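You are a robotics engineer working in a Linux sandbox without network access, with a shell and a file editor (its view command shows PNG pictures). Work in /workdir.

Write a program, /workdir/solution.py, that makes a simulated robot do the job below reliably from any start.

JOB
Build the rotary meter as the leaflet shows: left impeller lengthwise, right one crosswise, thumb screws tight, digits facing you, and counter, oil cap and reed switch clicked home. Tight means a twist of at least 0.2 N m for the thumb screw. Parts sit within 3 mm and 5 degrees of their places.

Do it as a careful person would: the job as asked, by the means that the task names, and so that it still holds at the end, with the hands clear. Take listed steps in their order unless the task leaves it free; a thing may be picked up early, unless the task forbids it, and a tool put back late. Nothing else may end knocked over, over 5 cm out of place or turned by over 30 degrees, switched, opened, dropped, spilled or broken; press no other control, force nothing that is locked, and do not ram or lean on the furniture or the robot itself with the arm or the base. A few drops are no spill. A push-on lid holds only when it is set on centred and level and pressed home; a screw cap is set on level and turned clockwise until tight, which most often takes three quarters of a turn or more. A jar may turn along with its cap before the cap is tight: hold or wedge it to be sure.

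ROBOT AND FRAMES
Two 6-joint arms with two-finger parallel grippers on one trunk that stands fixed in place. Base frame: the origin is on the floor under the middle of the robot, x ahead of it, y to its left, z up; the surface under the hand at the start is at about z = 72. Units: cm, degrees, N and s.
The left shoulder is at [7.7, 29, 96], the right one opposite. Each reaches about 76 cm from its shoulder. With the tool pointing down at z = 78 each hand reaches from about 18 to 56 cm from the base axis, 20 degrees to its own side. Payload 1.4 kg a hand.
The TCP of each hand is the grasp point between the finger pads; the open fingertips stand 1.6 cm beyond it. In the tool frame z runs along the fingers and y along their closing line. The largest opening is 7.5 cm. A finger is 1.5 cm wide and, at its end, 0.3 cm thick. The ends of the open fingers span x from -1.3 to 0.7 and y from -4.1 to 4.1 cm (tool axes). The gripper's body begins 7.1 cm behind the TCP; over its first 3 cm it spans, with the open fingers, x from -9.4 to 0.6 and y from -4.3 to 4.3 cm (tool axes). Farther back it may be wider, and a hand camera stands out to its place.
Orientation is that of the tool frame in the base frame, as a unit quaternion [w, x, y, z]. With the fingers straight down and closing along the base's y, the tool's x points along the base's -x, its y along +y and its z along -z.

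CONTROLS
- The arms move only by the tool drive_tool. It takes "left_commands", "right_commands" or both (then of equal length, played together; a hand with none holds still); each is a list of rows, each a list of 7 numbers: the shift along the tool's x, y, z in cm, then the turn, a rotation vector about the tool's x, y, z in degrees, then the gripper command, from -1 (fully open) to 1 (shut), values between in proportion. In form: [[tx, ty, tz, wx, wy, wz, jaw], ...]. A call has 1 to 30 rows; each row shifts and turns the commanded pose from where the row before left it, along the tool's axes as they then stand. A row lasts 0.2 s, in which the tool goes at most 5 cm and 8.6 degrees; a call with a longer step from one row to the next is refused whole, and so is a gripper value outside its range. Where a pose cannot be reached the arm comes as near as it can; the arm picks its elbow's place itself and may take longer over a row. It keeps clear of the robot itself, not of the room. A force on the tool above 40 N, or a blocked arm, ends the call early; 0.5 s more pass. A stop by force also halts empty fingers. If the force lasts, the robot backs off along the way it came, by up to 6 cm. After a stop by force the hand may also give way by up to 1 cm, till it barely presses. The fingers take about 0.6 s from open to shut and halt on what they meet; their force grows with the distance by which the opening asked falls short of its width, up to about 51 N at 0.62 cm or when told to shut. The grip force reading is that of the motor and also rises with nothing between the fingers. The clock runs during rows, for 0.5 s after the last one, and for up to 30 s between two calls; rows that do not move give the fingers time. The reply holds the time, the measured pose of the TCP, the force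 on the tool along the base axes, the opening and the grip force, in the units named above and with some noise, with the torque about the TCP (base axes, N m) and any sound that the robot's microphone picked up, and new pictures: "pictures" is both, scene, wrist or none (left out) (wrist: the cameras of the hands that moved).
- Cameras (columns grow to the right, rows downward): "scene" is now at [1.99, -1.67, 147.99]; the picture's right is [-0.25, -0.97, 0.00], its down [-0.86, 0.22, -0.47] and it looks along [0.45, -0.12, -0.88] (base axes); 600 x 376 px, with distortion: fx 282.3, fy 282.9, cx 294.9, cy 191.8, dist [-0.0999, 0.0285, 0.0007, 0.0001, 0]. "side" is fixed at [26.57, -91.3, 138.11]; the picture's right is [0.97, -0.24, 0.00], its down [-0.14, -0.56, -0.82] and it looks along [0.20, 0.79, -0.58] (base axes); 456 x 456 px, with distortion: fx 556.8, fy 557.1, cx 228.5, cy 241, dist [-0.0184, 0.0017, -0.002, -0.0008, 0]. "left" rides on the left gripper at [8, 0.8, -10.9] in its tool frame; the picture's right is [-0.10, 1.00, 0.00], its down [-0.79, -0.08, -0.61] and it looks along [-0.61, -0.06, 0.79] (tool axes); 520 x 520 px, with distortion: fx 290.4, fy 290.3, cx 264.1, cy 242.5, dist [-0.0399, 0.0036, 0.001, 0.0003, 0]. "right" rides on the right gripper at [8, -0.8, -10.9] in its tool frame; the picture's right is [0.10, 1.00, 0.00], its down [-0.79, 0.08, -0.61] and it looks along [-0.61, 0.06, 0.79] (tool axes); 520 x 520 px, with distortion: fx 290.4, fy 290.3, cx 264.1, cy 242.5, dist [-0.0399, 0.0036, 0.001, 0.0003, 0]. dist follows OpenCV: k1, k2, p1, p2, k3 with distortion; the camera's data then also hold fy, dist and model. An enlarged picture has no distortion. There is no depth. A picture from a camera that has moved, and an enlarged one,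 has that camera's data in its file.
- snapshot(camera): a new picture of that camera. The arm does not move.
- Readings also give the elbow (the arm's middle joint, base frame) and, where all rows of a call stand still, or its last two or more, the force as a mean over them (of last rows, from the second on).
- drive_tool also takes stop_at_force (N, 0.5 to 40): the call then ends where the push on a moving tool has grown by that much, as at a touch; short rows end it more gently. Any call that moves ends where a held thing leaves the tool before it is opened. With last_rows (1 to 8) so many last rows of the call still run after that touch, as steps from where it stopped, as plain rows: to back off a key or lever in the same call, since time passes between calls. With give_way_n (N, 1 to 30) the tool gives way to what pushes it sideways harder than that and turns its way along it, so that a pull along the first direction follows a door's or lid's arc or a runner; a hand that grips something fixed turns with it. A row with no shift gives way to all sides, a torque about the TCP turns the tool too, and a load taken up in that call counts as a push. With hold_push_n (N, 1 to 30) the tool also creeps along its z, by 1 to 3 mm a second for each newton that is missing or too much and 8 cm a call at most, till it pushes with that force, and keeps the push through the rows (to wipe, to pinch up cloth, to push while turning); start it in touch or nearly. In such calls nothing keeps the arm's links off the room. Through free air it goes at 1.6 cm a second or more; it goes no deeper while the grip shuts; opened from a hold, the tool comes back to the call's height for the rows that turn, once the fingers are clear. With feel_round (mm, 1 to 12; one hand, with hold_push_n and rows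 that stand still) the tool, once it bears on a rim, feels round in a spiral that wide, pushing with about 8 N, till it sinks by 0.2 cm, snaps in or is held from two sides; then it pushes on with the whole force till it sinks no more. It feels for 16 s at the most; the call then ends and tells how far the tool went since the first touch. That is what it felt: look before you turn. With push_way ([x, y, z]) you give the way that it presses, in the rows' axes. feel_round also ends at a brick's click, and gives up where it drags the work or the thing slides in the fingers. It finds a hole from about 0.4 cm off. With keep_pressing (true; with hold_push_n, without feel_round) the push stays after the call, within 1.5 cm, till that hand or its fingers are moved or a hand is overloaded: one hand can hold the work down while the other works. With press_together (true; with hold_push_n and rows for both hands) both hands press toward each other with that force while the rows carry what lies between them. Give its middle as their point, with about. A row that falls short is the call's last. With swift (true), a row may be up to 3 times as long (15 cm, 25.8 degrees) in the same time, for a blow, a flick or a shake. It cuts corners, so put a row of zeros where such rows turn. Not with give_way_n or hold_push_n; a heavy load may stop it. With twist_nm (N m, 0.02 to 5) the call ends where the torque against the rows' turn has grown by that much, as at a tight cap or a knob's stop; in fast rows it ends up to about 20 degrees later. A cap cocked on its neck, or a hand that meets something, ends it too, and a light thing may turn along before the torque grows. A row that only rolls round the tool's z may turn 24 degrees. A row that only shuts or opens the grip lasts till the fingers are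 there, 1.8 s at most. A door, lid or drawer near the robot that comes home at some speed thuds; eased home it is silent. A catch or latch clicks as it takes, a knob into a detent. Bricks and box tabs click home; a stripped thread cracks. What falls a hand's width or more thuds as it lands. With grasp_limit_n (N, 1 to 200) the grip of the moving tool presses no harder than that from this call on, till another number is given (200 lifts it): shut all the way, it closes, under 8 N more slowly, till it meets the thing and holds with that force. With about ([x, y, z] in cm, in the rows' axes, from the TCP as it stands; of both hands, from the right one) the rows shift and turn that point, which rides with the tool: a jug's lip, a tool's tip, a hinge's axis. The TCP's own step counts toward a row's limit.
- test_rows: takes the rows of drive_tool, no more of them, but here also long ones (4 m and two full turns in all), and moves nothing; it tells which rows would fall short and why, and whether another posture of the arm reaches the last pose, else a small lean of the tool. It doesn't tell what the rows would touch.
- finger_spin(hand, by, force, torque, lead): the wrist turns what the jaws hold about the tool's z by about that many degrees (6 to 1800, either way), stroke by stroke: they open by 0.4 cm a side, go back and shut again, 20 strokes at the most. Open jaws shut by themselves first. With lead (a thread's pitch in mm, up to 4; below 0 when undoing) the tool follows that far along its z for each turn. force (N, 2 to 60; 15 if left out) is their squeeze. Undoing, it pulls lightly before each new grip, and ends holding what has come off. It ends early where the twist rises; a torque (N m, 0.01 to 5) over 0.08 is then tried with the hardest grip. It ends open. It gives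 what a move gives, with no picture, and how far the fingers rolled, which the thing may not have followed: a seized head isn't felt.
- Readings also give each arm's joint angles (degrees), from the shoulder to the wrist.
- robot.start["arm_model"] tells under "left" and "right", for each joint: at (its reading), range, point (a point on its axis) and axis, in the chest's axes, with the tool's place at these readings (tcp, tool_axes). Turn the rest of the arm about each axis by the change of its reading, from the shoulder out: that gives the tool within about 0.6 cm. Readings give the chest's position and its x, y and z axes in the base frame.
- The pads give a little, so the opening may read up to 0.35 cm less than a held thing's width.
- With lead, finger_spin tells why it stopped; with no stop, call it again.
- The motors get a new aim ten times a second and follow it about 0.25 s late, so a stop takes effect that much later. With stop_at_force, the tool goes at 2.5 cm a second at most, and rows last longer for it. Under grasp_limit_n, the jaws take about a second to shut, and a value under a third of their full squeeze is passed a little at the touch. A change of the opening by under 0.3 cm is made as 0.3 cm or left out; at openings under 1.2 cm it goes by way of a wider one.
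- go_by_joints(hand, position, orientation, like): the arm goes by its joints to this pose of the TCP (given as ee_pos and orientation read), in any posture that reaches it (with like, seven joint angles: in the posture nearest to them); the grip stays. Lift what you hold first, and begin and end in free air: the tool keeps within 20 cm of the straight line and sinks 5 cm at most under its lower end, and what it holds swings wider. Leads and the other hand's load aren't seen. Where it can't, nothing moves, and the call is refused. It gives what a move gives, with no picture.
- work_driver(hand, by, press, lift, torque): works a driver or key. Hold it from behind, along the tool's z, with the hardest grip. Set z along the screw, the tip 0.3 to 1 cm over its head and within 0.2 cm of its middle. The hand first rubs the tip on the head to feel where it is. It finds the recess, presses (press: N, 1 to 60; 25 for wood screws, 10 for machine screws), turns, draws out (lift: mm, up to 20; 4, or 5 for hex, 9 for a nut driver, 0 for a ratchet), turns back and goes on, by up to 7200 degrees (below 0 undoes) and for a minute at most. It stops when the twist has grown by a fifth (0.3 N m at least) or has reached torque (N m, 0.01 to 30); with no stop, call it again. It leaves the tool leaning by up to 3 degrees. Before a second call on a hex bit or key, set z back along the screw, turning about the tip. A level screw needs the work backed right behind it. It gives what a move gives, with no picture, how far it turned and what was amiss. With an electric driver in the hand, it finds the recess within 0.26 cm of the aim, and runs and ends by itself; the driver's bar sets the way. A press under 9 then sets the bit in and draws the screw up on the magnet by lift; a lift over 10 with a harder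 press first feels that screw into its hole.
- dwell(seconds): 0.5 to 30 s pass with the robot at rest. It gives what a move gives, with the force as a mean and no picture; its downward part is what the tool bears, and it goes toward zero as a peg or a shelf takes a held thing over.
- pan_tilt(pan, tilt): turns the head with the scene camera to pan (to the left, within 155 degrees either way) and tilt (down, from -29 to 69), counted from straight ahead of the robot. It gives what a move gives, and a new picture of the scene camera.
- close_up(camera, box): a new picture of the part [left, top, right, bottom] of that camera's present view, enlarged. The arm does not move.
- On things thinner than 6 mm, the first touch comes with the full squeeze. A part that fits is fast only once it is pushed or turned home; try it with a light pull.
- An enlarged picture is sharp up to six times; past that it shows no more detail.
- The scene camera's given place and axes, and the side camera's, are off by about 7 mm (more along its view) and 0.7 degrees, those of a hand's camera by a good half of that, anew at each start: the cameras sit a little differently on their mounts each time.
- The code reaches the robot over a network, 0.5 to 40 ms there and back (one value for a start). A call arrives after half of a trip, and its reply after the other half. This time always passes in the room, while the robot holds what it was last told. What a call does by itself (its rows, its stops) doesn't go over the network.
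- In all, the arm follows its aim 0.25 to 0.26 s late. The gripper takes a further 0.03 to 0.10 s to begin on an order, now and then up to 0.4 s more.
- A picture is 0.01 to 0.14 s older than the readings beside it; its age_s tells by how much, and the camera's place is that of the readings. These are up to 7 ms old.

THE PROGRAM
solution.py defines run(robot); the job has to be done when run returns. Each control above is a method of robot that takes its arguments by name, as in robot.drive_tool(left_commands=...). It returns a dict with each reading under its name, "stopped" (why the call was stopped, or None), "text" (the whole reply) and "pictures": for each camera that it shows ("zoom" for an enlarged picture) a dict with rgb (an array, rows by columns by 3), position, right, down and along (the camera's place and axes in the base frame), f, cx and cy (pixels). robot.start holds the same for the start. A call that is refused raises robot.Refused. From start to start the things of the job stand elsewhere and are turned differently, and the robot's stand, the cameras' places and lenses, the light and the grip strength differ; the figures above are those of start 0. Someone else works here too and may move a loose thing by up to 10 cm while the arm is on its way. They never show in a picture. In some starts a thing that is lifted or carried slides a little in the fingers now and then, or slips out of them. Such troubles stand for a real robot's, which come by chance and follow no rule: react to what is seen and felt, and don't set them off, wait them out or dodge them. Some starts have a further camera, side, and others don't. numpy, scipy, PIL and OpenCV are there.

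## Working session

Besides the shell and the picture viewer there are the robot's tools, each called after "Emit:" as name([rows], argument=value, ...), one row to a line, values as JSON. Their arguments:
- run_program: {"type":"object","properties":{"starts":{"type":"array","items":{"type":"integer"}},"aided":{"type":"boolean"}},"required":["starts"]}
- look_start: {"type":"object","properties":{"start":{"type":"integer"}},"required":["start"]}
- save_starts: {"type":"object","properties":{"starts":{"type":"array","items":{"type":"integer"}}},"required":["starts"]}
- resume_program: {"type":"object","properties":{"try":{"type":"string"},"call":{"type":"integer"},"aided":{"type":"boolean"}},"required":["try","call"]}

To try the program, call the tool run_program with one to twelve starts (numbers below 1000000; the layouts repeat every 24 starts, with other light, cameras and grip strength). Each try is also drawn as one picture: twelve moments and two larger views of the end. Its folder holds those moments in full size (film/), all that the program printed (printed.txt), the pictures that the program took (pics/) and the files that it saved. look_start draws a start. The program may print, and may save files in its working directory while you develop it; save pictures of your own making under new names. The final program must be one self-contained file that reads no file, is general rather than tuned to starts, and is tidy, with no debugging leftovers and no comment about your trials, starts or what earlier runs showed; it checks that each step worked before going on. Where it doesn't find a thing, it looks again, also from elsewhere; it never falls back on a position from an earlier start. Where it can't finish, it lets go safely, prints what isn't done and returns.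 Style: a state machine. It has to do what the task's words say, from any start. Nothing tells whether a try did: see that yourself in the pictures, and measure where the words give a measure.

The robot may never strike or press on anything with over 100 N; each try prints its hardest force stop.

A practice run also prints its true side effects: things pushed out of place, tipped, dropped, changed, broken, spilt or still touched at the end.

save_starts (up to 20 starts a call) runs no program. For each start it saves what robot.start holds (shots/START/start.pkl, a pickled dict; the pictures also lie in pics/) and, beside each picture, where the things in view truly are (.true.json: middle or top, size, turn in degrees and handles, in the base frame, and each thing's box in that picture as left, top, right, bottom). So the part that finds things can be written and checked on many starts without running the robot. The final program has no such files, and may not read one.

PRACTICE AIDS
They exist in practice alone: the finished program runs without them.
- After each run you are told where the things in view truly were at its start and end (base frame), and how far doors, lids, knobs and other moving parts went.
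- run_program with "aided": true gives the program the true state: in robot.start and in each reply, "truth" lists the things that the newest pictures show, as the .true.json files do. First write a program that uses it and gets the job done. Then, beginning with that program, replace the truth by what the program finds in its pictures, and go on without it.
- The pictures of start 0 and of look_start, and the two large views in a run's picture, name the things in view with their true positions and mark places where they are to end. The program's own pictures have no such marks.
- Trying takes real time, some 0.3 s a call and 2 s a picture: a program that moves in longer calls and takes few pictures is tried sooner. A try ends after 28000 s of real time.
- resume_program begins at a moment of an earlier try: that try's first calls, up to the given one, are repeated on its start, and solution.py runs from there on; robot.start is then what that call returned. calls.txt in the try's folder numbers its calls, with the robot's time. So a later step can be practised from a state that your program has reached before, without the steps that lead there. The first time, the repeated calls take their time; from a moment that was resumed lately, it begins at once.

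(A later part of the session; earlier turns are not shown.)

```bash
cd /workdir && ls && wc -l src/*.py exp/*.py
```

```text
bias.py
build.py
cal.pkl
cal1.py
det.py
dev.py
devlog.py
ed.py
exp
fing.py
fnd.py
g9.py
geo.py
kin0.py
lag.py
lay
lib.py
mont.py
mv.py
p2.py
p3.py
pics
plan.py
plot.py
psum.py
py
q.py
rep
replay.py
runs
sh.py
shots
solution.py
src
start0
tr.py
    94 src/a_geom.py
    72 src/b_kin.py
   133 src/c_shape.py
   295 src/d_parts.py
   372 src/e_picture.py
   155 src/f_belief.py
   264 src/g_arm.py
   262 src/h_plan.py
   232 src/i_scene.py
   268 src/j_transfer.py
   183 src/k_job.py
   132 exp/cell0.py
    25 exp/ck.py
    26 exp/e1.py
    25 exp/e2.py
    24 exp/e3.py
    20 exp/e4.py
    24 exp/e5.py
    12 exp/e6.py
    35 exp/e7.py
     7 exp/e8.py
    87 exp/hooks.py
    16 exp/r1.py
    32 exp/simple.py
    24 exp/t1.py
  2819 total
```

```bash
cd /workdir && cat src/k_job.py
```

```text
# ---------------------------------------------------------------------------
# The job, as a state machine
# ---------------------------------------------------------------------------

State = enum.Enum("State", "FIND_METER SURVEY CALIBRATE CHOOSE SEARCH APPROACH GRASP LIFT CARRY INSERT PRESS "
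                           "TIGHTEN RELEASE CHECK TAMP RECOVER PUT_BACK GIVE_UP FINISH DONE")


class Job:
    """Each state is a method of the same name, which returns the next state."""

    MOST_SETBACKS = 8       # for each step of the leaflet

    def __init__(self, robot):
        self.robot, self.scene = robot, Scene(robot)
        self.steps = list(LEAFLET_STEPS)
        self.setbacks = 0
        self.work = None

    def run(self, state=State.FIND_METER):
        after_mishap = {State.GIVE_UP: State.FINISH, State.FINISH: State.DONE}
        while state is not State.DONE:
            try:
                state = getattr(self, state.name.lower())()
            except (Mishap, self.robot.Refused) as mishap:
                state = after_mishap.get(state) or self._set_back(mishap, State.RECOVER)
        if self.steps:
            print("Not done:", ", ".join(place.name for place in self.steps))

    def _set_back(self, reason, state, weight=1.0):
        print(f"Setback: {reason}")
        self.setbacks += weight
        return state if self.setbacks < self.MOST_SETBACKS else State.GIVE_UP

    def find_meter(self):
        for arm in self.scene.arms:
            self.scene.park(arm)
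            arm.anchor()
        return State.SURVEY if self.scene.find_meter() else State.GIVE_UP

    def survey(self):
        self.scene.survey()
        return State.CALIBRATE

    def calibrate(self):
        for arm in self.scene.arms:
            self.scene.calibrate(arm)
        return State.CHOOSE

    def choose(self):
        scene, place, meter = self.scene, self.steps[0], self.scene.meter.pose
        parts = [part for part in scene.things() if part.kind is place.kind and part.built == bool(place.thread)]
        self.work = None
        if not parts:
            return State.SEARCH
        if place.thread:
            screw = min(parts, key=lambda part: length((part.frame - place.frame)[:3, 3]))
            work = Tightening(scene, *plan_strokes(scene.arms, scene.clutter(screw), meter, screw, place))
        else:
            for part in parts:
                if part.doubtful:
                    scene.look_again(part)
            work = Transfer(scene, cheapest([Planner(scene.arms, scene.clutter(part), meter, part).plan(place)
                                             for part in parts]))
        if not np.isfinite(work.plan.cost):
            return self._set_back(f"no hand gets at the {place.kind.name}", State.SURVEY, 4)
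        self.work = work
        return State.APPROACH

    def search(self):
        kind = self.steps[0].kind
        self.work = None
        if self.scene.seek(kind):
            return State.CHOOSE
        return self._set_back(f"a {kind.name} is not to be seen", State.CHOOSE, 4)

    def approach(self):
        part = self.work.part
        before = part.pose
        if not self.work.approach():
            if part.built:
                raise Mishap(f"the {part.kind.name} does not show")
            self.scene.forget(part)
            return self._set_back(f"the {part.kind.name} is not where it was seen", State.SEARCH)
        gap = gap_between(before, part.pose)
        if length(gap[:3]) > 0.8 or length(gap[3:6 if part.kind.folds else 5]) > 8 * DEG:
            return self._set_back(f"the {part.kind.name} lies a little differently", State.CHOOSE, 0.3)
        return State.GRASP

    def grasp(self):
        self.work.surround()
        if self.work.place.thread:
            return State.TIGHTEN
        self.work.grip()
        return State.LIFT

    def lift(self):
        self.work.lift()
        return State.CARRY

    def carry(self):
        self.work.carry()
        return State.INSERT

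    def insert(self):
        self.work.insert()
        return State.PRESS

    def press(self):
        self.work.press_home()
        return State.RELEASE

    def tighten(self):
        if not self.work.turn_down():
            raise Mishap("the thumb screw does not get tight")
        return State.RELEASE

    def release(self):
        self.work.release()
        return State.CHECK

    def check(self):
        work, place, part = self.work, self.work.place, self.work.part
        gap = work.gap_to_seat()
        if gap is None:
            part.found = part.built
            return self._set_back(f"the {part.kind.name} is not where it was let go", State.SEARCH)
        if place is not self.steps[0]:
            return self._set_back(f"the {part.kind.name} has to be taken anew", State.CHOOSE, 0.5)
        if not work.is_seated(gap):
            tamps = part.kind is BEARING and length(gap[:2]) < 0.3 and gap[2] < 1.3 and self.setbacks % 3 < 2
            return self._set_back(f"the {place.name} does not sit right", State.TAMP if tamps else State.CHOOSE)
        part.built = True
        self.steps.pop(0)
        self.setbacks = 0
        self.scene.shunned.clear()
        return State.CHOOSE if self.steps else State.FINISH

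    def tamp(self):
        self.work.tamp()
        return State.CHECK

    def recover(self):
        scene, work = self.scene, self.work
        for arm in scene.arms:
            if arm.adrift:
                arm.anchor()
        if not work:
            return State.CALIBRATE if scene.meter.found else State.FIND_METER
        scene.shunned.append(work.arm.pose)
        if not work.arm.held:
            work.arm.work_fingers(work.opening, grasp_limit_n=UNLIMITED_GRIP)
            work.withdraw()
            return State.CHOOSE
        if work.holding:
            return State.LIFT if work.lifts < 2 else State.PUT_BACK
        work.disown()
        if length((work.part.pose - work.seat)[:2, 3]) > 1.5:
            return State.SURVEY
        work.arm.work_fingers(work.opening)
        work.withdraw()
        return State.CHECK

    def put_back(self):
        self.work.put_back()
        return State.CHOOSE

    def give_up(self):
        if self.work and self.work.arm.held:
            self.work.rise(2.5)
            self.work.put_back()
        elif self.work:
            self.work.arm.work_fingers(self.work.opening)
        return State.FINISH

    def finish(self):
        for arm in self.scene.arms:
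            self.scene.park(arm)
        return State.DONE


def run(robot):
    Job(robot).run()
```

```bash
cd /workdir && cat src/j_transfer.py
```

```text
# ---------------------------------------------------------------------------
# One hand at work on one part
# ---------------------------------------------------------------------------

class Handling:
    """Gets the fingers round a part and off it again, and sees whether it sits at its place."""

    def __init__(self, scene, plan):
        self.scene, self.plan = scene, plan
        self.arm, self.part, self.place = plan.arm, plan.part, plan.place
        self.opening = WIDEST

    @property
    def holding(self):
        return abs(self.arm.width - self.plan.width) < 0.45 and self.arm.width > 0.15

    @property
    def seat(self):
        return self.scene.meter.pose @ self.place.frame @ self.plan.spin

    def _tool_at_part(self):
        return off_the_table(self.part.pose @ self.plan.grasp, Hand(self.opening))

    def _descent(self, goal, point):
        exact = self.part.kind.folds or abs(self.plan.grasp[2, 2]) < 0.8
        return Descent(self.arm, goal, point, roll=bool(exact))

    def _overhang(self, tool):
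        """By how much the part rises over the fingertips."""
        return self.part.corners[:, 2].max() - apply(tool, Hand(self.opening).tips)[:, 2].min()

    def _look_at_part(self, margin=0.8, slack=0.25):
        turned = self.part.pose[:3, :3]
        return self.scene.look_at(self.arm, self.part, margin, doubt((slack, slack, 0.05), (1, 1, 13 * slack), turned))

    def _insist_on_part(self):
        if not self._look_at_part():
            raise Mishap(f"the {self.part.kind.name} is no longer where it was")

    def _look_at_place(self):
        if self.place in LEAFLET_STEPS and not self.scene.look_at_meter(self.arm.camera):
            raise Mishap("the hand's camera does not see the meter")
        if self.place.name == "rack":
            self.scene.look_at(self.arm, self.scene.rack)

    def approach(self):
        """Hovers over the part. Tells whether it shows there."""
        arm, part = self.arm, self.part
        self.scene.make_way_for(arm)
        self.opening = self.scene.clutter(part).opening(part.pose @ self.plan.grasp, self.plan.width)
        arm.open_to(self.plan.width + 2 * AMPLE_ROOM)
        descent = self._descent(self._tool_at_part, PINCH)
        self.scene.travel(arm, descent.ideal(self._overhang(self._tool_at_part()) + 2.2))
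        return self._look_at_part(1.8, 0.6)

    def surround(self):
        """Lowers the open fingers to both sides of the part; with little room, they line up over its top first."""
        descent, top = self._descent(self._tool_at_part, PINCH), self._overhang(self._tool_at_part())
        room, via = (self.opening - self.plan.width) / 2, []
        self.arm.open_to(self.opening)
        descent.square(top + 1.7, 0, 1.5)
        if room < 0.9 * AMPLE_ROOM:
            descent.line_up(top, 0.7, self._insist_on_part, 0.07 + 0.25 * room)
            via = [descent.dipped(top - 0.2)]
        descent.line_up(0, min(0.5, 0.1 + room), self._insist_on_part, 0.1, *(via or [descent.plumb(top + 0.3)]))
        for _ in range(3):
            if descent.height > 0.13:
                self.arm.ease(descent.dipped(0))
        if descent.height > 0.35:
            raise Mishap(f"the fingers do not get down to the {self.part.kind.name}")

    def rise(self, height, point=PINCH, pace=0.9):
        start = self.arm.pose
        self.arm.ease(self._descent(lambda: start, point).plumb(height), pace=pace)

    def withdraw(self):
        self.rise(max(self._overhang(self.arm.pose), 0) + 1.2)

    def gap_to_seat(self):
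        """Looks for the part at its place, and at the gates over it. Gives its shift and turn from there."""
        scene, part = self.scene, self.part
        self._look_at_place()
        for height in (0, *(height for height, _ in self.place.gates[::-1])):
            part.put(shift(z=height) @ self.place.frame @ self.plan.spin, doubt((0.05, 0.05, 0.15), (1.5, 1.5, 3)),
                     scene.meter)
            if scene.look_at(self.arm, part, 1.2, doubt((0.15, 0.15, 0.6), (3, 3, 6))):
                return gap_between(self.seat, part.pose)
        return None

    def is_seated(self, gap):
        turned = abs(gap[5]) if self.part.kind.folds else 0
        high = 0.25 if self.place.drop or self.place.thread else 0.38
        return length(gap[:2]) < 0.27 and gap[2] < high and length(gap[3:5]) < 4.5 * DEG and turned < 4 * DEG


class Transfer(Handling):
    """Takes a part and sets it at a place."""

    HOPS = ((0, 0), (0, 0), (0.17, 0), (-0.17, 0), (0, 0.17), (0, -0.17))     # where to try when a part won't go in

    def __init__(self, scene, plan):
        super().__init__(scene, plan)
        self.hop = (0, 0)
        self.origin = None      # the tool's pose where it took the part
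        self.lifts = 0

    def _tool_at_place(self):
        return shift(*self.hop) @ self.seat @ inverse(self.part.frame)

    def _setting(self, level=0.0):
        return self._descent(self._tool_at_place, apply(self.part.frame, level * UP))

    def _slip(self, size):
        """By how much the part may shift and turn about the point where it is pinched."""
        change = adjoint(inverse(self.part.frame) @ pose(PINCH))
        return size ** 2 * change @ doubt((0.06, 0.06, 0.06), (1.5, 2, 2)) @ change.T

    def _look_at_held(self):
        looks = (self.scene.look_at(self.arm, self.part, 0.25 * size, self._slip(size)) for size in (3, 8))
        if not self.holding or not any(looks):
            raise Mishap(f"the {self.part.kind.name} is not in the fingers as it was")

    def _look_at_both(self):
        self._look_at_held()
        self._look_at_place()

    def grip(self):
        arm, part = self.arm, self.part
        arm.work_fingers(0)
        if not self.holding:
            raise Mishap(f"the fingers missed the {part.kind.name}")
        part.hand_to(arm)
        part.built, arm.held, self.origin = False, part, arm.pose
        part.frame[1, 3] -= apply(part.frame @ self.plan.grasp, PINCH)[1]
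        part.loosen(self._slip(1))

    def lift(self):
        self.lifts += 1
        self.rise(2.5, self.part.frame[:3, 3], 0.6)
        self._look_at_held()

    def carry(self):
        place = self.place
        self.hop = (0, 0)
        self.scene.travel(self.arm, self._setting().ideal(place.clear + 2, place.entry / 2))
        self.part.loosen(self._slip(0.3))
        self._look_at_both()

    def insert(self):
        place, arm = self.place, self.arm
        self._setting().square(place.clear + 1.6, 0.6 * place.entry, 1.0)
        for height, level in place.gates:
            self._thread(height, level)
        descent = self._setting()
        if not place.clicks:
            for _ in range(3):
                if descent.height > place.drop + 0.15:
                    arm.ease(descent.plumb(place.drop or -0.2), pace=0.45, free=False)
                if place.push and descent.height > place.drop + place.leeway:
                    arm.press(place.push, descent.point, 2)
                if descent.height < place.drop + place.leeway:
                    return
            raise Mishap(f"the {place.kind.name} sticks {descent.height:.1f} cm above its place")

    def _thread(self, height, level):
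        """Gets a level of the part through the gate at a height. Past the first gate it can't be swung aside."""
        place, arm = self.place, self.arm
        for self.hop in self.HOPS:
            descent = self._setting(level)
            if height == place.entry:
                descent.line_up(height, 0.7, self._look_at_both, 0.07)
            else:
                arm.ease(descent.plumb(height + 0.5), pace=0.6)
                self._look_at_both()
                descent.trim(descent.height, 0.08, 3)
            arm.heard_click = False
            first = descent.dipped(height) if height == place.entry else descent.plumb(height)
            arm.ease(first, descent.plumb(height - 0.8), free=False)
            if descent.height > height - 0.3:
                arm.press(3 if place.push else 1.5, descent.point, 2 if place.push else 0)
            if descent.height < height - 0.3:
                return
            arm.ease(descent.plumb(height + 1.0))
        raise Mishap(f"the {place.kind.name} does not go in")

    def press_home(self):
        place, arm, descent = self.place, self.arm, self._setting()
        for force in (10, 15, 22, 30) if place.clicks else (place.push,):
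            if force and not place.drop and not (place.clicks and arm.heard_click):
                arm.press(force, descent.point)
        arm.relax()
        if place.clicks and not arm.heard_click:
            raise Mishap(f"the {place.kind.name} does not click home")

    def disown(self):
        self.part.hand_to(self.scene.meter)
        self.arm.held = None

    def release(self):
        self.opening = max(self.scene.clutter().opening(self.arm.pose, self.plan.width), 1.5)
        self.disown()
        self.arm.work_fingers(self.opening)
        self.withdraw()

    def put_back(self):
        descent = self._descent(lambda: self.origin, PINCH)
        self.scene.travel(self.arm, descent.ideal(3))
        self.arm.ease(descent.plumb(0), pace=0.45, free=False)
        self.release()

    def tamp(self):
        """Presses a ring down its shaft, with a fingertip on each side of the shaft."""
        part, arm = self.part, self.arm
        tips = Hand(0).tips.mean(0)
        tool = pose(2 * part.shape.middle, self.plan.grasp[:3, :3]) @ pose(-tips)
        descent = self._descent(lambda: part.pose @ tool, tips)
        descent.line_up(0.3, 0.5, self._insist_on_part, 0.1)
        arm.work_fingers(1.3)
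        arm.ease(descent.plumb(-0.4), pace=0.45, free=False)
        arm.press(7, tips, 1)
        arm.work_fingers(self.opening)
        self.withdraw()


class Tightening(Handling):
    """Turns a thumb screw down, stroke by stroke. The grip is limited, so that the fingers slip before it strips."""

    PITCH, GRIP, TIGHT = 0.1, 38, 0.3       # cm, N, N m

    def __init__(self, scene, plan, sweep):
        super().__init__(scene, plan)
        self.sweep = sweep

    def _stroke(self, height, shares, opening, **options):
        tools = shift(z=height) @ self.seat @ turn("z", -self.sweep * shares) @ self.plan.grasp
        self.arm.open_to(opening)
        path = timed(self.arm.linkage, np.vstack([self.arm.joints, self.arm.linkage.joints(tools)]), 17)
        self.arm.follow([self.arm.joints] * 2 + list(path), rest=1, free=False, **options)

    def _turn(self, height):
        """One stroke clockwise. Gives the twist that is read at its end."""
        try:
            self._stroke(height, np.linspace(0, 1, 20)[1:], 0, grasp_limit_n=self.GRIP, twist_nm=self.TIGHT)
        except Stopped:
            if not re.search("twist|torque", self.arm.reply["stopped"] or ""):
                raise
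            return np.inf
        if not self.holding:
            raise Mishap("the fingers have slipped off the thumb screw")
        return self.arm.reading("wrist_torque")[2]

    def turn_down(self):
        """Tells whether the twist has risen as it does at a tight screw."""
        sinks = self.PITCH * self.sweep / (2 * np.pi)
        start = np.clip(gap_between(self.seat, self.part.pose)[2], 0, self.place.thread)
        twists = []
        for height in np.maximum(np.arange(start, -0.4, -sinks), 0):
            twists.append(self._turn(height))
            if twists[-1] > np.median([0.1] + twists[:-1]) + 0.8 * self.TIGHT:
                return True
            self._stroke(height, np.linspace(1, 0, 20)[1:], self.plan.width + 1.6)
        return False

    def release(self):
        self.arm.work_fingers(self.opening, grasp_limit_n=UNLIMITED_GRIP)
        self.withdraw()
```

```bash
cd /workdir && cat src/i_scene.py
```

```text
# ---------------------------------------------------------------------------
# The scene: finding things, keeping track of them, and moving among them
# ---------------------------------------------------------------------------

BENCH = Patch((-1, 2, 0), (38, 25))
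LARGEST_FIRST = (COVER, PLATE, COUNTER, IMPELLER, GEAR, BEARING, MAGNET, CAP, REED, SCREW, DOWEL)


class Scene:
    """Everything on the table is kept in the frame of the meter's body."""

    LEAST_MATCH, MOST_SURPRISE, SURE_SCORE = 0.4, 7.0, 4.0

    def __init__(self, robot):
        self.belief = Belief()
        self.arms = [Arm(robot, side, self.belief) for side in ("left", "right")]
        self.head = Head(robot, self.belief)
        self.meter, self.rack, self.neighbours, self.leaflet = (
            Thing(self.belief, kind) for kind in (BODY, RACK, NEIGHBOURS, LEAFLET))
        self.parts = [Thing(self.belief, place.kind) for place in LEAFLET_STEPS]
        self.calibrated = []
        self.mistaken = []      # kinds and frames that a closer look did not bear out
        self.shunned = []       # tool poses at which something has failed

    def things(self, *left_out):
        every = (self.meter, self.rack, self.neighbours, self.leaflet, *self.parts)
        return [thing for thing in every if thing.found and thing not in left_out]

    def missing(self, kind):
        return [part for part in self.parts if part.kind is kind and not part.found]

    def landmarks(self):
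        """The two uppermost large pieces of the meter."""
        return [self.meter, *(part for part in self.parts if part.built and part.kind.folds == 1)][-2:]

    def clutter(self, *left_out):
        things = self.things(*left_out, *(arm.held for arm in self.arms))
        skins = [apply(thing.pose, thing.shape.skin) for thing in things]
        return Clutter(np.vstack([np.zeros((0, 3)), *skins]), self.shunned)

    # Looking at what is known

    def _screens(self, camera, *left_out):
        view = inverse(camera.pose)
        return [(thing.shape, view @ thing.pose) for thing in self.things() + [arm.fingers for arm in self.arms]
                if thing not in left_out]

    def _fit(self, camera, picture, thing, prior):
        expected = inverse(camera.pose) @ thing.pose
        screens = screens_before(thing.shape, expected, self._screens(camera, thing))
        return Fit(picture, thing.shape, expected, prior, screens, thing.kind.spins)

    def match(self, camera, picture, thing, slack=None):
        """Learns from how a thing shows in a picture; slack is by how much it may have moved unnoticed."""
        rows = thing.jacobian_from(camera)
        sight = thing.shape.middle - apply(inverse(thing.pose), camera.pose[:3, 3])
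        prior = rows @ self.belief.covariance @ rows.T + doubt(0.012, 0.15)
        prior[:3, :3] += np.outer(sight, sight) * (0.003 + 0.01 / thing.shape.radius) ** 2
        fit = self._fit(camera, picture, thing, prior)
        if slack is not None:
            wide = self._fit(camera, picture, thing, prior + slack)
            if wide.match > self.LEAST_MATCH and wide.merit > fit.merit + 0.06:
                thing.loosen(slack)
                fit, prior = wide, prior + slack
        if fit.match < self.LEAST_MATCH or fit.surprise > self.MOST_SURPRISE:
            return False
        self.belief.learn(rows, prior, step_of(inverse(fit.expected) @ fit.frame), fit.information)
        return True

    def look_at(self, arm, thing, margin=0.6, slack=None):
        return self.match(arm.camera, arm.camera.picture_of(thing.corners, margin), thing, slack)

    def look_at_meter(self, camera, margin=0.6):
        """Tells whether the meter shows where it should."""
        landmarks = self.landmarks()
        picture = camera.picture_of(np.vstack([thing.corners for thing in landmarks]), margin)
        return any([self.match(camera, picture, thing) for thing in landmarks])

    # Finding what is not

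    def forget(self, part):
        part.found = False
        self.mistaken.append((part.kind, part.frame))

    def find_meter(self):
        for aside in (None, 0, -35, 35):
            if aside is not None:
                self.head.turn_to(np.array([50, aside, TABLE]))
            if self._spot_meter():
                return True
        return False

    def _spot_meter(self):
        camera = self.head.camera
        picture = Picture(camera.enlarged(camera.size / 2, 1.8))
        table = Patch((48, 0, TABLE), (28, 60), yaws=range(-170, 0, 10))
        for find in Search(picture, inverse(camera.pose), BODY).finds(table)[:3]:
            self.meter.put(find.frame, doubt((1, 1, 0.1), (0.05, 0.05, 2)))
            self.head.turn_to(self.meter.middle)
            if self.look_at_meter(camera, 3):
                for fixture in (self.rack, self.neighbours):
                    fixture.put(np.eye(4), doubt(0.02, 0.02), self.meter)
                self.meter.found = self.rack.found = self.neighbours.found = True
                break
        return self.meter.found

    def survey(self):
        """Looks for all loose things anew, with the head's camera."""
        for arm in self.arms:
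            self.park(arm)
        for part in self.parts:
            part.found = part.built
        camera = self.head.camera
        picture = camera.mosaic_of(apply(self.meter.pose, BENCH.corners), 5)
        self.match(camera, picture, self.meter)
        behind = Patch((12, 20, 0), (18, 12), yaws=range(-20, 21, 10))
        for find in Search(picture, inverse(camera.pose) @ self.meter.pose, FIGURE).finds(behind)[:1]:
            self.leaflet.put(find.frame, doubt(0.3, 1), self.meter)
            self.leaflet.found = True
        self._search(camera, picture, LARGEST_FIRST, BENCH)

    def seek(self, kind):
        """Looks for the missing parts of a kind: where they were, from the head, and then all over by hand."""
        for part in self.missing(kind):
            self.search_by_hand(kind, apply(part.frame, kind.shape.middle))
        if self.missing(kind):
            self.survey()
        for spot in itertools.product((0, -23, 23), (11, -11)):
            if self.missing(kind):
                self.search_by_hand(kind, spot)
        return not self.missing(kind)

    def look_again(self, part):
        """Finds a part anew from near by; where that fails, it is taken to lie as it was seen."""
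        part.found = False
        self.search_by_hand(part.kind, apply(part.frame, part.shape.middle), 3)
        part.found, part.doubtful = True, False

    def search_by_hand(self, kind, spot, reach=13):
        """Looks for a kind of part round a spot, with the camera of the nearest hand that gets there."""
        patch = Patch((*spot[:2], 0), (reach, reach))
        target = apply(self.meter.pose, patch.middle)
        for arm in sorted(self.arms, key=lambda arm: length(arm.linkage.base - target)):
            arm.open_to(WIDEST)
            if self._face(arm, target):
                picture = arm.camera.mosaic_of(apply(self.meter.pose, patch.corners), 1.85)
                for thing in self.landmarks():
                    self.match(arm.camera, picture, thing)
                self._search(arm.camera, picture, [kind], patch)
                return

    def _search(self, camera, picture, kinds, area):
        """Takes the sure finds at once, and the weaker ones where nothing else has claimed the room."""
        view = inverse(camera.pose) @ self.meter.pose
        weaker = []
        for kind in kinds:
            patches = [Patch(hole, (0.7, 0.7), (IN_HOLE,)) for hole in kind.holes]
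            patches += [Patch(level.middle, level.reach, kind.rests) for level in (area, *self._ledges())]
            for patch in patches:
                if self.missing(kind) and area.holds(np.array(patch.middle), max(patch.reach)):
                    search = Search(picture, view, kind, self._screens(camera))
                    for find in search.finds(patch, functools.partial(self._has_room, kind)):
                        if find.score > self.SURE_SCORE or find.rest is IN_HOLE:
                            self._take_in(camera, kind, find)
                        else:
                            weaker.append((kind, find))
        for kind, find in sorted(weaker, key=lambda pair: -pair[1].score):
            self._take_in(camera, kind, find)

    def _ledges(self):
        """The top of the rack, and that of the meter as far as it is built."""
        top = {BODY: BODY_TOP, PLATE: PLATE_TOP}.get(self.landmarks()[-1].kind, COVER_TOP)
        return Patch((*RACK.shape.middle[:2], RACK_TOP), (8, 9.5)), Patch((0, 0, top), (6.5, 3))

    def _has_room(self, kind, find):
        middle = apply(find.frame, kind.shape.middle)
        if any(kind is other and length(apply(frame, kind.shape.middle) - middle) < 0.7 and find.score < self.SURE_SCORE
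               for other, frame in self.mistaken):
            return False
        core = apply(self.meter.pose @ find.frame, kind.shape.core)
        return not any(thing.shape.contains(apply(inverse(thing.pose), core)).mean() > 0.04
                       for thing in self.things(self.rack if find.rest is IN_HOLE else None)
                       if length(thing.middle - core.mean(0)) < thing.shape.radius + 2 * kind.shape.radius)

    def _take_in(self, camera, kind, find):
        for part in self.missing(kind)[:1]:
            if self._has_room(kind, find):
                part.put(find.frame, find.rest.covariance(0.4, 4), self.meter)
                part.found, part.doubtful = True, find.rest.lying and camera is self.head.camera

    # Moving among them

    def travel(self, arm, joints, **options):
        arm.follow(self.clutter().route(arm, joints), **options)

    def park(self, arm):
        if abs(arm.joints - arm.parking).max() > 8 * DEG:
            self.travel(arm, arm.parking, rest=0)

    def make_way_for(self, arm):
        for other in self.arms:
            if other is not arm:
                self.park(other)

    def calibrate(self, arm):
        """Learns, from two views of the meter, how an arm and its camera differ from their readings."""
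        if arm not in self.calibrated:
            arm.open_to(4)
            views = (self._face(arm, self.meter.middle, yaw * DEG) and self._take_bearings(arm)
                     for yaw in (-40, 40, 0, 20, -20))
            if len(list(itertools.islice(filter(None, views), 2))) < 2:
                raise Mishap(f"the {arm.side} hand's camera does not see the meter")
            self.calibrated.append(arm)

    def _take_bearings(self, arm):
        tips = apply(arm.pose, arm.fingers.shape.edges[:, 0])
        self.match(arm.camera, arm.camera.picture_of(tips, 0.5), arm.fingers)
        return self.look_at_meter(arm.camera, 3)

    def _face(self, arm, target, yaw=0.0):
        """Brings a hand to where its camera sees a point past the fingertips, if it can."""
        away = target - arm.linkage.base
        facing = pose(target) @ turn("z", np.arctan2(away[1], away[0]))
        tools = np.array([facing @ turn("y", -pitch * DEG) @ turn("z", yaw) @ DOWN @ shift(z=-distance)
                          for distance in (15, 19, 24, 30) for pitch in range(15, 50, 5)])
        good = (arm.margin(tools) > 5 * DEG) & (np.minimum(*self.clutter().clearances(tools, Hand(WIDEST))) > 5)
        if good.any():
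            self.make_way_for(arm)
            self.travel(arm, arm.linkage.joints(tools[good][0]))
        return good.any()
```

```bash
cd /workdir && cat src/g_arm.py
```

```text
# ---------------------------------------------------------------------------
# Driving an arm whose soft joints trail their aims by a band of friction
# ---------------------------------------------------------------------------

class Mishap(Exception):
    """A step did not work as it should."""


class Stopped(Mishap):
    """A move ended early."""


def eased(count):
    """Shares of a way, from just after 0 to 1, with a soft start and end."""
    return (1 - np.cos(np.linspace(0, np.pi, int(count) + 2)[1:])) / 2


def between(start, end, shares):
    gap = gap_between(start, end)
    return np.array([pose(start[:3, 3] + share * gap[:3], nudge(share * gap)[:3, :3] @ start[:3, :3])
                     for share in shares])


class Arm:
    """q holds the joints as the motors read them; joints and pose are where they are believed to be."""

    HALF_BAND = np.array([0.5, 1.97, 0.85, 1.11, 1.25, 0.88]) * DEG
    SAG = np.array([0.0, -0.36, -0.15, -0.18, 0.0, 0.0]) * DEG
    LEARNING = np.array([0.3, 0.25, 0.2, 0.6, 0.6, 0.6])
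    USUAL_POSTURE = np.array([0, 33, 104, 43, 0, 0]) * DEG
    USUAL_REACH, BAND_PER_REACH, FLEX = 46.6, 0.016, 0.07
    BACKLASH = np.array([0.06, 0, 0, 0, 0.06, 0.05]) * DEG
    STIFFNESS = np.array([8000, 8000, 8000, 1000, 1000, 1000])       # N cm per radian
    PLAY = np.diag((np.array([0.1, 0.12, 0.15, 0.2, 0.15, 0.2]) * DEG) ** 2)
    ROW_SHIFT, ROW_TURN, MOST_ROWS = 4.9, 8.4 * DEG, 30

    def __init__(self, robot, side, belief):
        self.robot, self.side, self.belief = robot, side, belief
        self.linkage = Linkage(robot.start, side)
        self.reply = robot.start
        self.q = self.aim = self._read_joints()
        self.parking = np.array([-70 * self.linkage.mirror, -18, 110, 70, 0, 0]) * DEG
        self.forward = np.zeros(6, int)     # the way that each joint went last
        self.learned = np.zeros((2, 6))     # what each joint lags beyond the usual, backward and forward
        self.jaw = -1.0
        self.held = None
        self.adrift = self.heard_click = False
        self.offsets, self.play = np.zeros(6), np.zeros(6)
        ways = np.linalg.inv(self.linkage.jacobian(self.USUAL_POSTURE))
        self.offset_slot = belief.add(ways @ doubt(0.4, 3) @ ways.T + 9 * self.PLAY, self.offsets.__iadd__)
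        self.play_slot = belief.add(self.PLAY, self.play.__iadd__)
        mount = inverse(self.linkage.tool(self.q)) @ stated_camera(robot.start["pictures"][side])
        self.camera = Camera(robot, side, belief, mount, doubt((0.35, 0.35, 0.45), 0.4), self)
        self.fingers = Thing(belief, Kind("fingers", fingers_shape(WIDEST)))
        self.fingers.put(np.eye(4), doubt(0.01, 0.05), self)

    def reading(self, name):
        return self.reply[f"{self.side}_{name}"]

    def _read_joints(self):
        """The joint readings, refined by the finer reading of the tool's position."""
        q = self.linkage.from_reading(self.reading("joint angles"))
        rows = self.linkage.jacobian(q)[:3]
        miss = self.reading("ee_pos") - self.linkage.tool(q)[:3, 3]
        return q + rows.T @ np.linalg.solve(rows @ rows.T + 400 * np.eye(3), miss)

    @property
    def width(self):
        return self.reading("width")

    @property
    def joints(self):
        slack = self.FLEX * (self.aim - self.q - self.SAG) + self.BACKLASH * (2 * self.forward - 1)
        return self.q + self.offsets + self.play - slack

    @property
    def pose(self):
        return self.linkage.tool(self.joints)

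    def jacobian(self):
        rows = np.zeros((6, len(self.belief.covariance)))
        rows[:, self.offset_slot] = rows[:, self.play_slot] = self.linkage.jacobian(
            self.joints, inverse(self.pose)[:3, 3])
        return rows

    def margin(self, tools):
        """How far the joints can turn, from some tool poses, till they end or the camera meets the robot's deck."""
        q = self.linkage.joints(tools)
        camera = apply(self.linkage.tool(q - self.offsets), Hand(0, self.linkage.mirror).camera[None, :3, 3])
        room = length(np.maximum(camera[:, 0, ::2] - (DECK_FRONT, DECK_TOP), 0)) - 3.5
        return np.min([self.linkage.margin(q), self.linkage.margin(q - self.offsets) + 2 * DEG, room / 10], 0)

    def _half_band(self, q):
        reach = length(self.linkage.frames(q)[4][:2, 3] - self.linkage.base[:2])
        return self.HALF_BAND * [1, 1 + self.BAND_PER_REACH * (reach - self.USUAL_REACH), 1, 1, 1, 1]

    def _strain(self, q, point, forces):
        """By how much the aims must lead the joints for a point of the tool to exert a force."""
        return forces @ self.linkage.jacobian(q, point)[:3] / self.STIFFNESS

    def _sag(self, q):
        return self.SAG + self._strain(q, PINCH, UP * (self.held.kind.weight if self.held else 0))

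    def note(self, reply):
        self.reply, before = reply, self.q
        self.q = self._read_joints()
        kept = np.exp(-np.sqrt(max(abs(self.q - before).max() - 0.1 * DEG, 0) / (40 * DEG)))
        self.belief.reset(self.play_slot, self.PLAY, kept)
        self.play *= kept
        self.learned *= np.sqrt(kept)
        self.fingers.shape = fingers_shape(self.width)
        self.heard_click |= bool(re.search("heard:.*(snap|click)", reply["text"]))

    def send(self, aims, **options):
        """Commands a row of joint aims."""
        aims = np.clip(aims, self.linkage.LOW - self.linkage.BEYOND, self.linkage.HIGH + self.linkage.BEYOND)
        places = [self.linkage.tool(self.aim)]
        for goal in self.linkage.tool(aims):
            gap = gap_between(places[-1], goal)
            parts = 1 + int(max(length(gap[:3]) / self.ROW_SHIFT, length(gap[3:]) / self.ROW_TURN))
            places.extend(between(places[-1], goal, np.arange(1, parts + 1) / parts))
        steps = [step_of(inverse(a) @ b) for a, b in zip(places, places[1:])]
        rows = [np.r_[step[:3], step[3:] / DEG, self.jaw].tolist() for step in steps]
        for first in range(0, len(rows), self.MOST_ROWS):
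            commands = {f"{self.side}_commands": rows[first:first + self.MOST_ROWS]}
            self.note(self.robot.drive_tool(**commands, **options))
            if self.reply["stopped"] or "out of reach" in self.reply["text"]:
                self.aim, self.adrift = self.q, "pose is now the measured one" not in self.reply["text"]
                raise Stopped(f"the {self.side} arm was stopped: {self.reply['stopped'] or 'out of reach'}")
        self.aim = aims[-1]

    def anchor(self):
        """Makes sure of the commanded pose; where that is refused, a little farther out and up."""
        for away in (0, 2, 5):
            tool = shift(away, 0, away) @ self.linkage.tool(self.q + self._sag(self.q))
            aim = np.clip(self.linkage.joints(tool), self.linkage.LOW, self.linkage.HIGH)
            tool = self.linkage.tool(aim)
            quaternion = np.roll(Rotation.from_matrix(tool[:3, :3]).as_quat(), 1).tolist()
            with contextlib.suppress(self.robot.Refused):
                self.note(self.robot.go_by_joints(hand=self.side, position=tool[:3, 3].tolist(), orientation=quaternion,
                                                  like=list(self.reading("joint angles"))))
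                self.aim, self.adrift = aim, False
                return
        raise Mishap(f"the {self.side} arm does not follow")

    def follow(self, path, rest=2, free=True, **options):
        """Takes the joints along a path, each led by its lag.

        In free air the lags are then learned anew and taken off, so that no joint creeps on.
        """
        start, reached, aim, aims = self.q, self.joints, self.aim, []
        joints, asked = np.arange(6), np.zeros(6, bool)
        for goal in path:
            moves = abs(goal - reached) > 0.06 * DEG
            self.forward = np.where(moves, goal > reached, self.forward)
            way, sag = 2 * self.forward - 1, self._sag(goal)
            lag = sag + way * self._half_band(goal) + self.learned[self.forward, joints]
            aim = np.where(moves, goal - self.offsets - self.play + lag + way * self.BACKLASH, aim)
            reached, asked = np.where(moves, goal, reached), asked | moves
            aims.append(aim)
        meant = np.where(asked, aim - lag, start)
        self.send(aims + [aim] * rest + [meant + sag] * free, **options)
        if free and rest:
            gains = self.LEARNING * asked * np.where(abs(meant - start) < 8 * DEG, 1, 0.3)
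            self.learned[self.forward, joints] += gains * np.clip(meant - self.q, -0.6 * DEG, 0.6 * DEG)
            self.learned = np.clip(self.learned, -0.7 * DEG, 0.7 * DEG)

    def ease(self, *goals, pace=0.9, **options):
        """Makes a short move through some joint positions, at so many degrees a row."""
        stops = [self.joints, *goals]
        self.follow([a + share * (b - a) for a, b in zip(stops, stops[1:])
                     for share in eased(1 + abs(b - a).max() / (pace * DEG))], **options)

    def press(self, force, point, shake=0.0):
        """Pushes down with a point of the tool, with so many newtons; shake pushes round sideways too."""
        angles = np.linspace(0, 4 * np.pi, 16)
        shares = np.r_[0.2, 0.4, 0.6, 0.8, np.ones(len(angles) * bool(shake) + 3)]
        forces = -force * np.outer(shares, UP)
        if shake:
            forces[4:-3, :2] = shake * np.c_[np.cos(angles), np.sin(angles)]
        strain, band = self._strain(self.joints, point, forces), self._half_band(self.q)
        self.send(self.q + self._sag(self.q) + strain + band * np.tanh(strain / (0.5 * band)))

    def relax(self, rows=2):
        self.send(np.linspace(self.aim, self.q + self._sag(self.q), rows + 1)[1:])

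    def open_to(self, width):
        """Sets the opening that the next rows will ask for."""
        self.jaw = float(1 - 2 * np.clip(width / WIDEST, 0, 1))

    def work_fingers(self, width, **options):
        self.open_to(width)
        self.send([self.q + self._sag(self.q)] * 5, **options)


class Descent:
    """Short moves of a point of the tool along the plumb line over its goal.

    Swing and elbow break loose with a jerk. They are set once, and the rest is left to the shoulder and
    the wrist. goal is a function that gives the tool's pose at the goal, as it is believed at the time.
    """

    def __init__(self, arm, goal, point, roll=False):
        self.arm, self.goal, self.point = arm, goal, point
        self.fine = [1, 3, 4, 5] if roll else [1, 3, 4]

    def _miss(self, q, height=0.0):
        return gap_between(self.arm.linkage.tool(q) @ pose(self.point),
                           shift(z=height) @ self.goal() @ pose(self.point))

    def _solve(self, q, height, used):
        q = np.array(q)
        weights = np.r_[1, 1, 1, np.multiply((1, 1, 2), 5 in used)]
        for _ in range(4):
            rows = weights[:, None] * self.arm.linkage.jacobian(q, self.point)[:, used]
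            q[used] += np.linalg.lstsq(rows, weights * self._miss(q, height), rcond=None)[0]
        return q

    @property
    def height(self):
        return -self._miss(self.arm.joints)[2]

    def ideal(self, height, level=0.0):
        """Joints at a height, with swing and elbow as they should be at a level."""
        return self._solve(self.arm.linkage.joints(shift(z=level) @ self.goal()), height, self.fine)

    def plumb(self, height):
        """Joints at a height, with swing and elbow as they are."""
        return self._solve(self.arm.joints, height, self.fine)

    def dipped(self, height):
        """Joints at a height that is reached by the shoulder alone."""
        return self._solve(self.arm.joints, height, [1])

    def square(self, height, level, degrees):
        """Sets swing and elbow, at a height, so that the tool will be turned right at a level."""
        for _ in range(3):
            miss = self._miss(self.plumb(level))[3:] / DEG
            if length(miss[:2]) < degrees and abs(miss[2]) < 4 * degrees:
                break
            self.arm.ease(self.ideal(height, level))

    def line_up(self, level, above, look, tolerance, *via):
        """Goes so far above a level that the shoulder alone will take the point down onto the line there."""
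        start = self._solve(self.plumb(level), level + above, [1])
        self.arm.ease(*via, start)
        if not 0.2 * above < self.height - level < above + 0.5:
            self.arm.ease(start)
        for count in range(3):
            look()
            if not self.trim(level, tolerance * (1 + 0.3 * count), 5 - count):
                break

    def trim(self, level, tolerance, tries):
        """Corrects the lining up by the wrist. Tells whether that was needed."""
        for count in range(tries):
            wanted, now = self.plumb(level), self.arm.joints
            if length(self._miss(self.dipped(level), level)[:3]) < tolerance and abs(wanted[5] - now[5]) < 0.6 * DEG:
                return count > 0
            wanted[1] = now[1]
            self.arm.follow([wanted])
        return True
```

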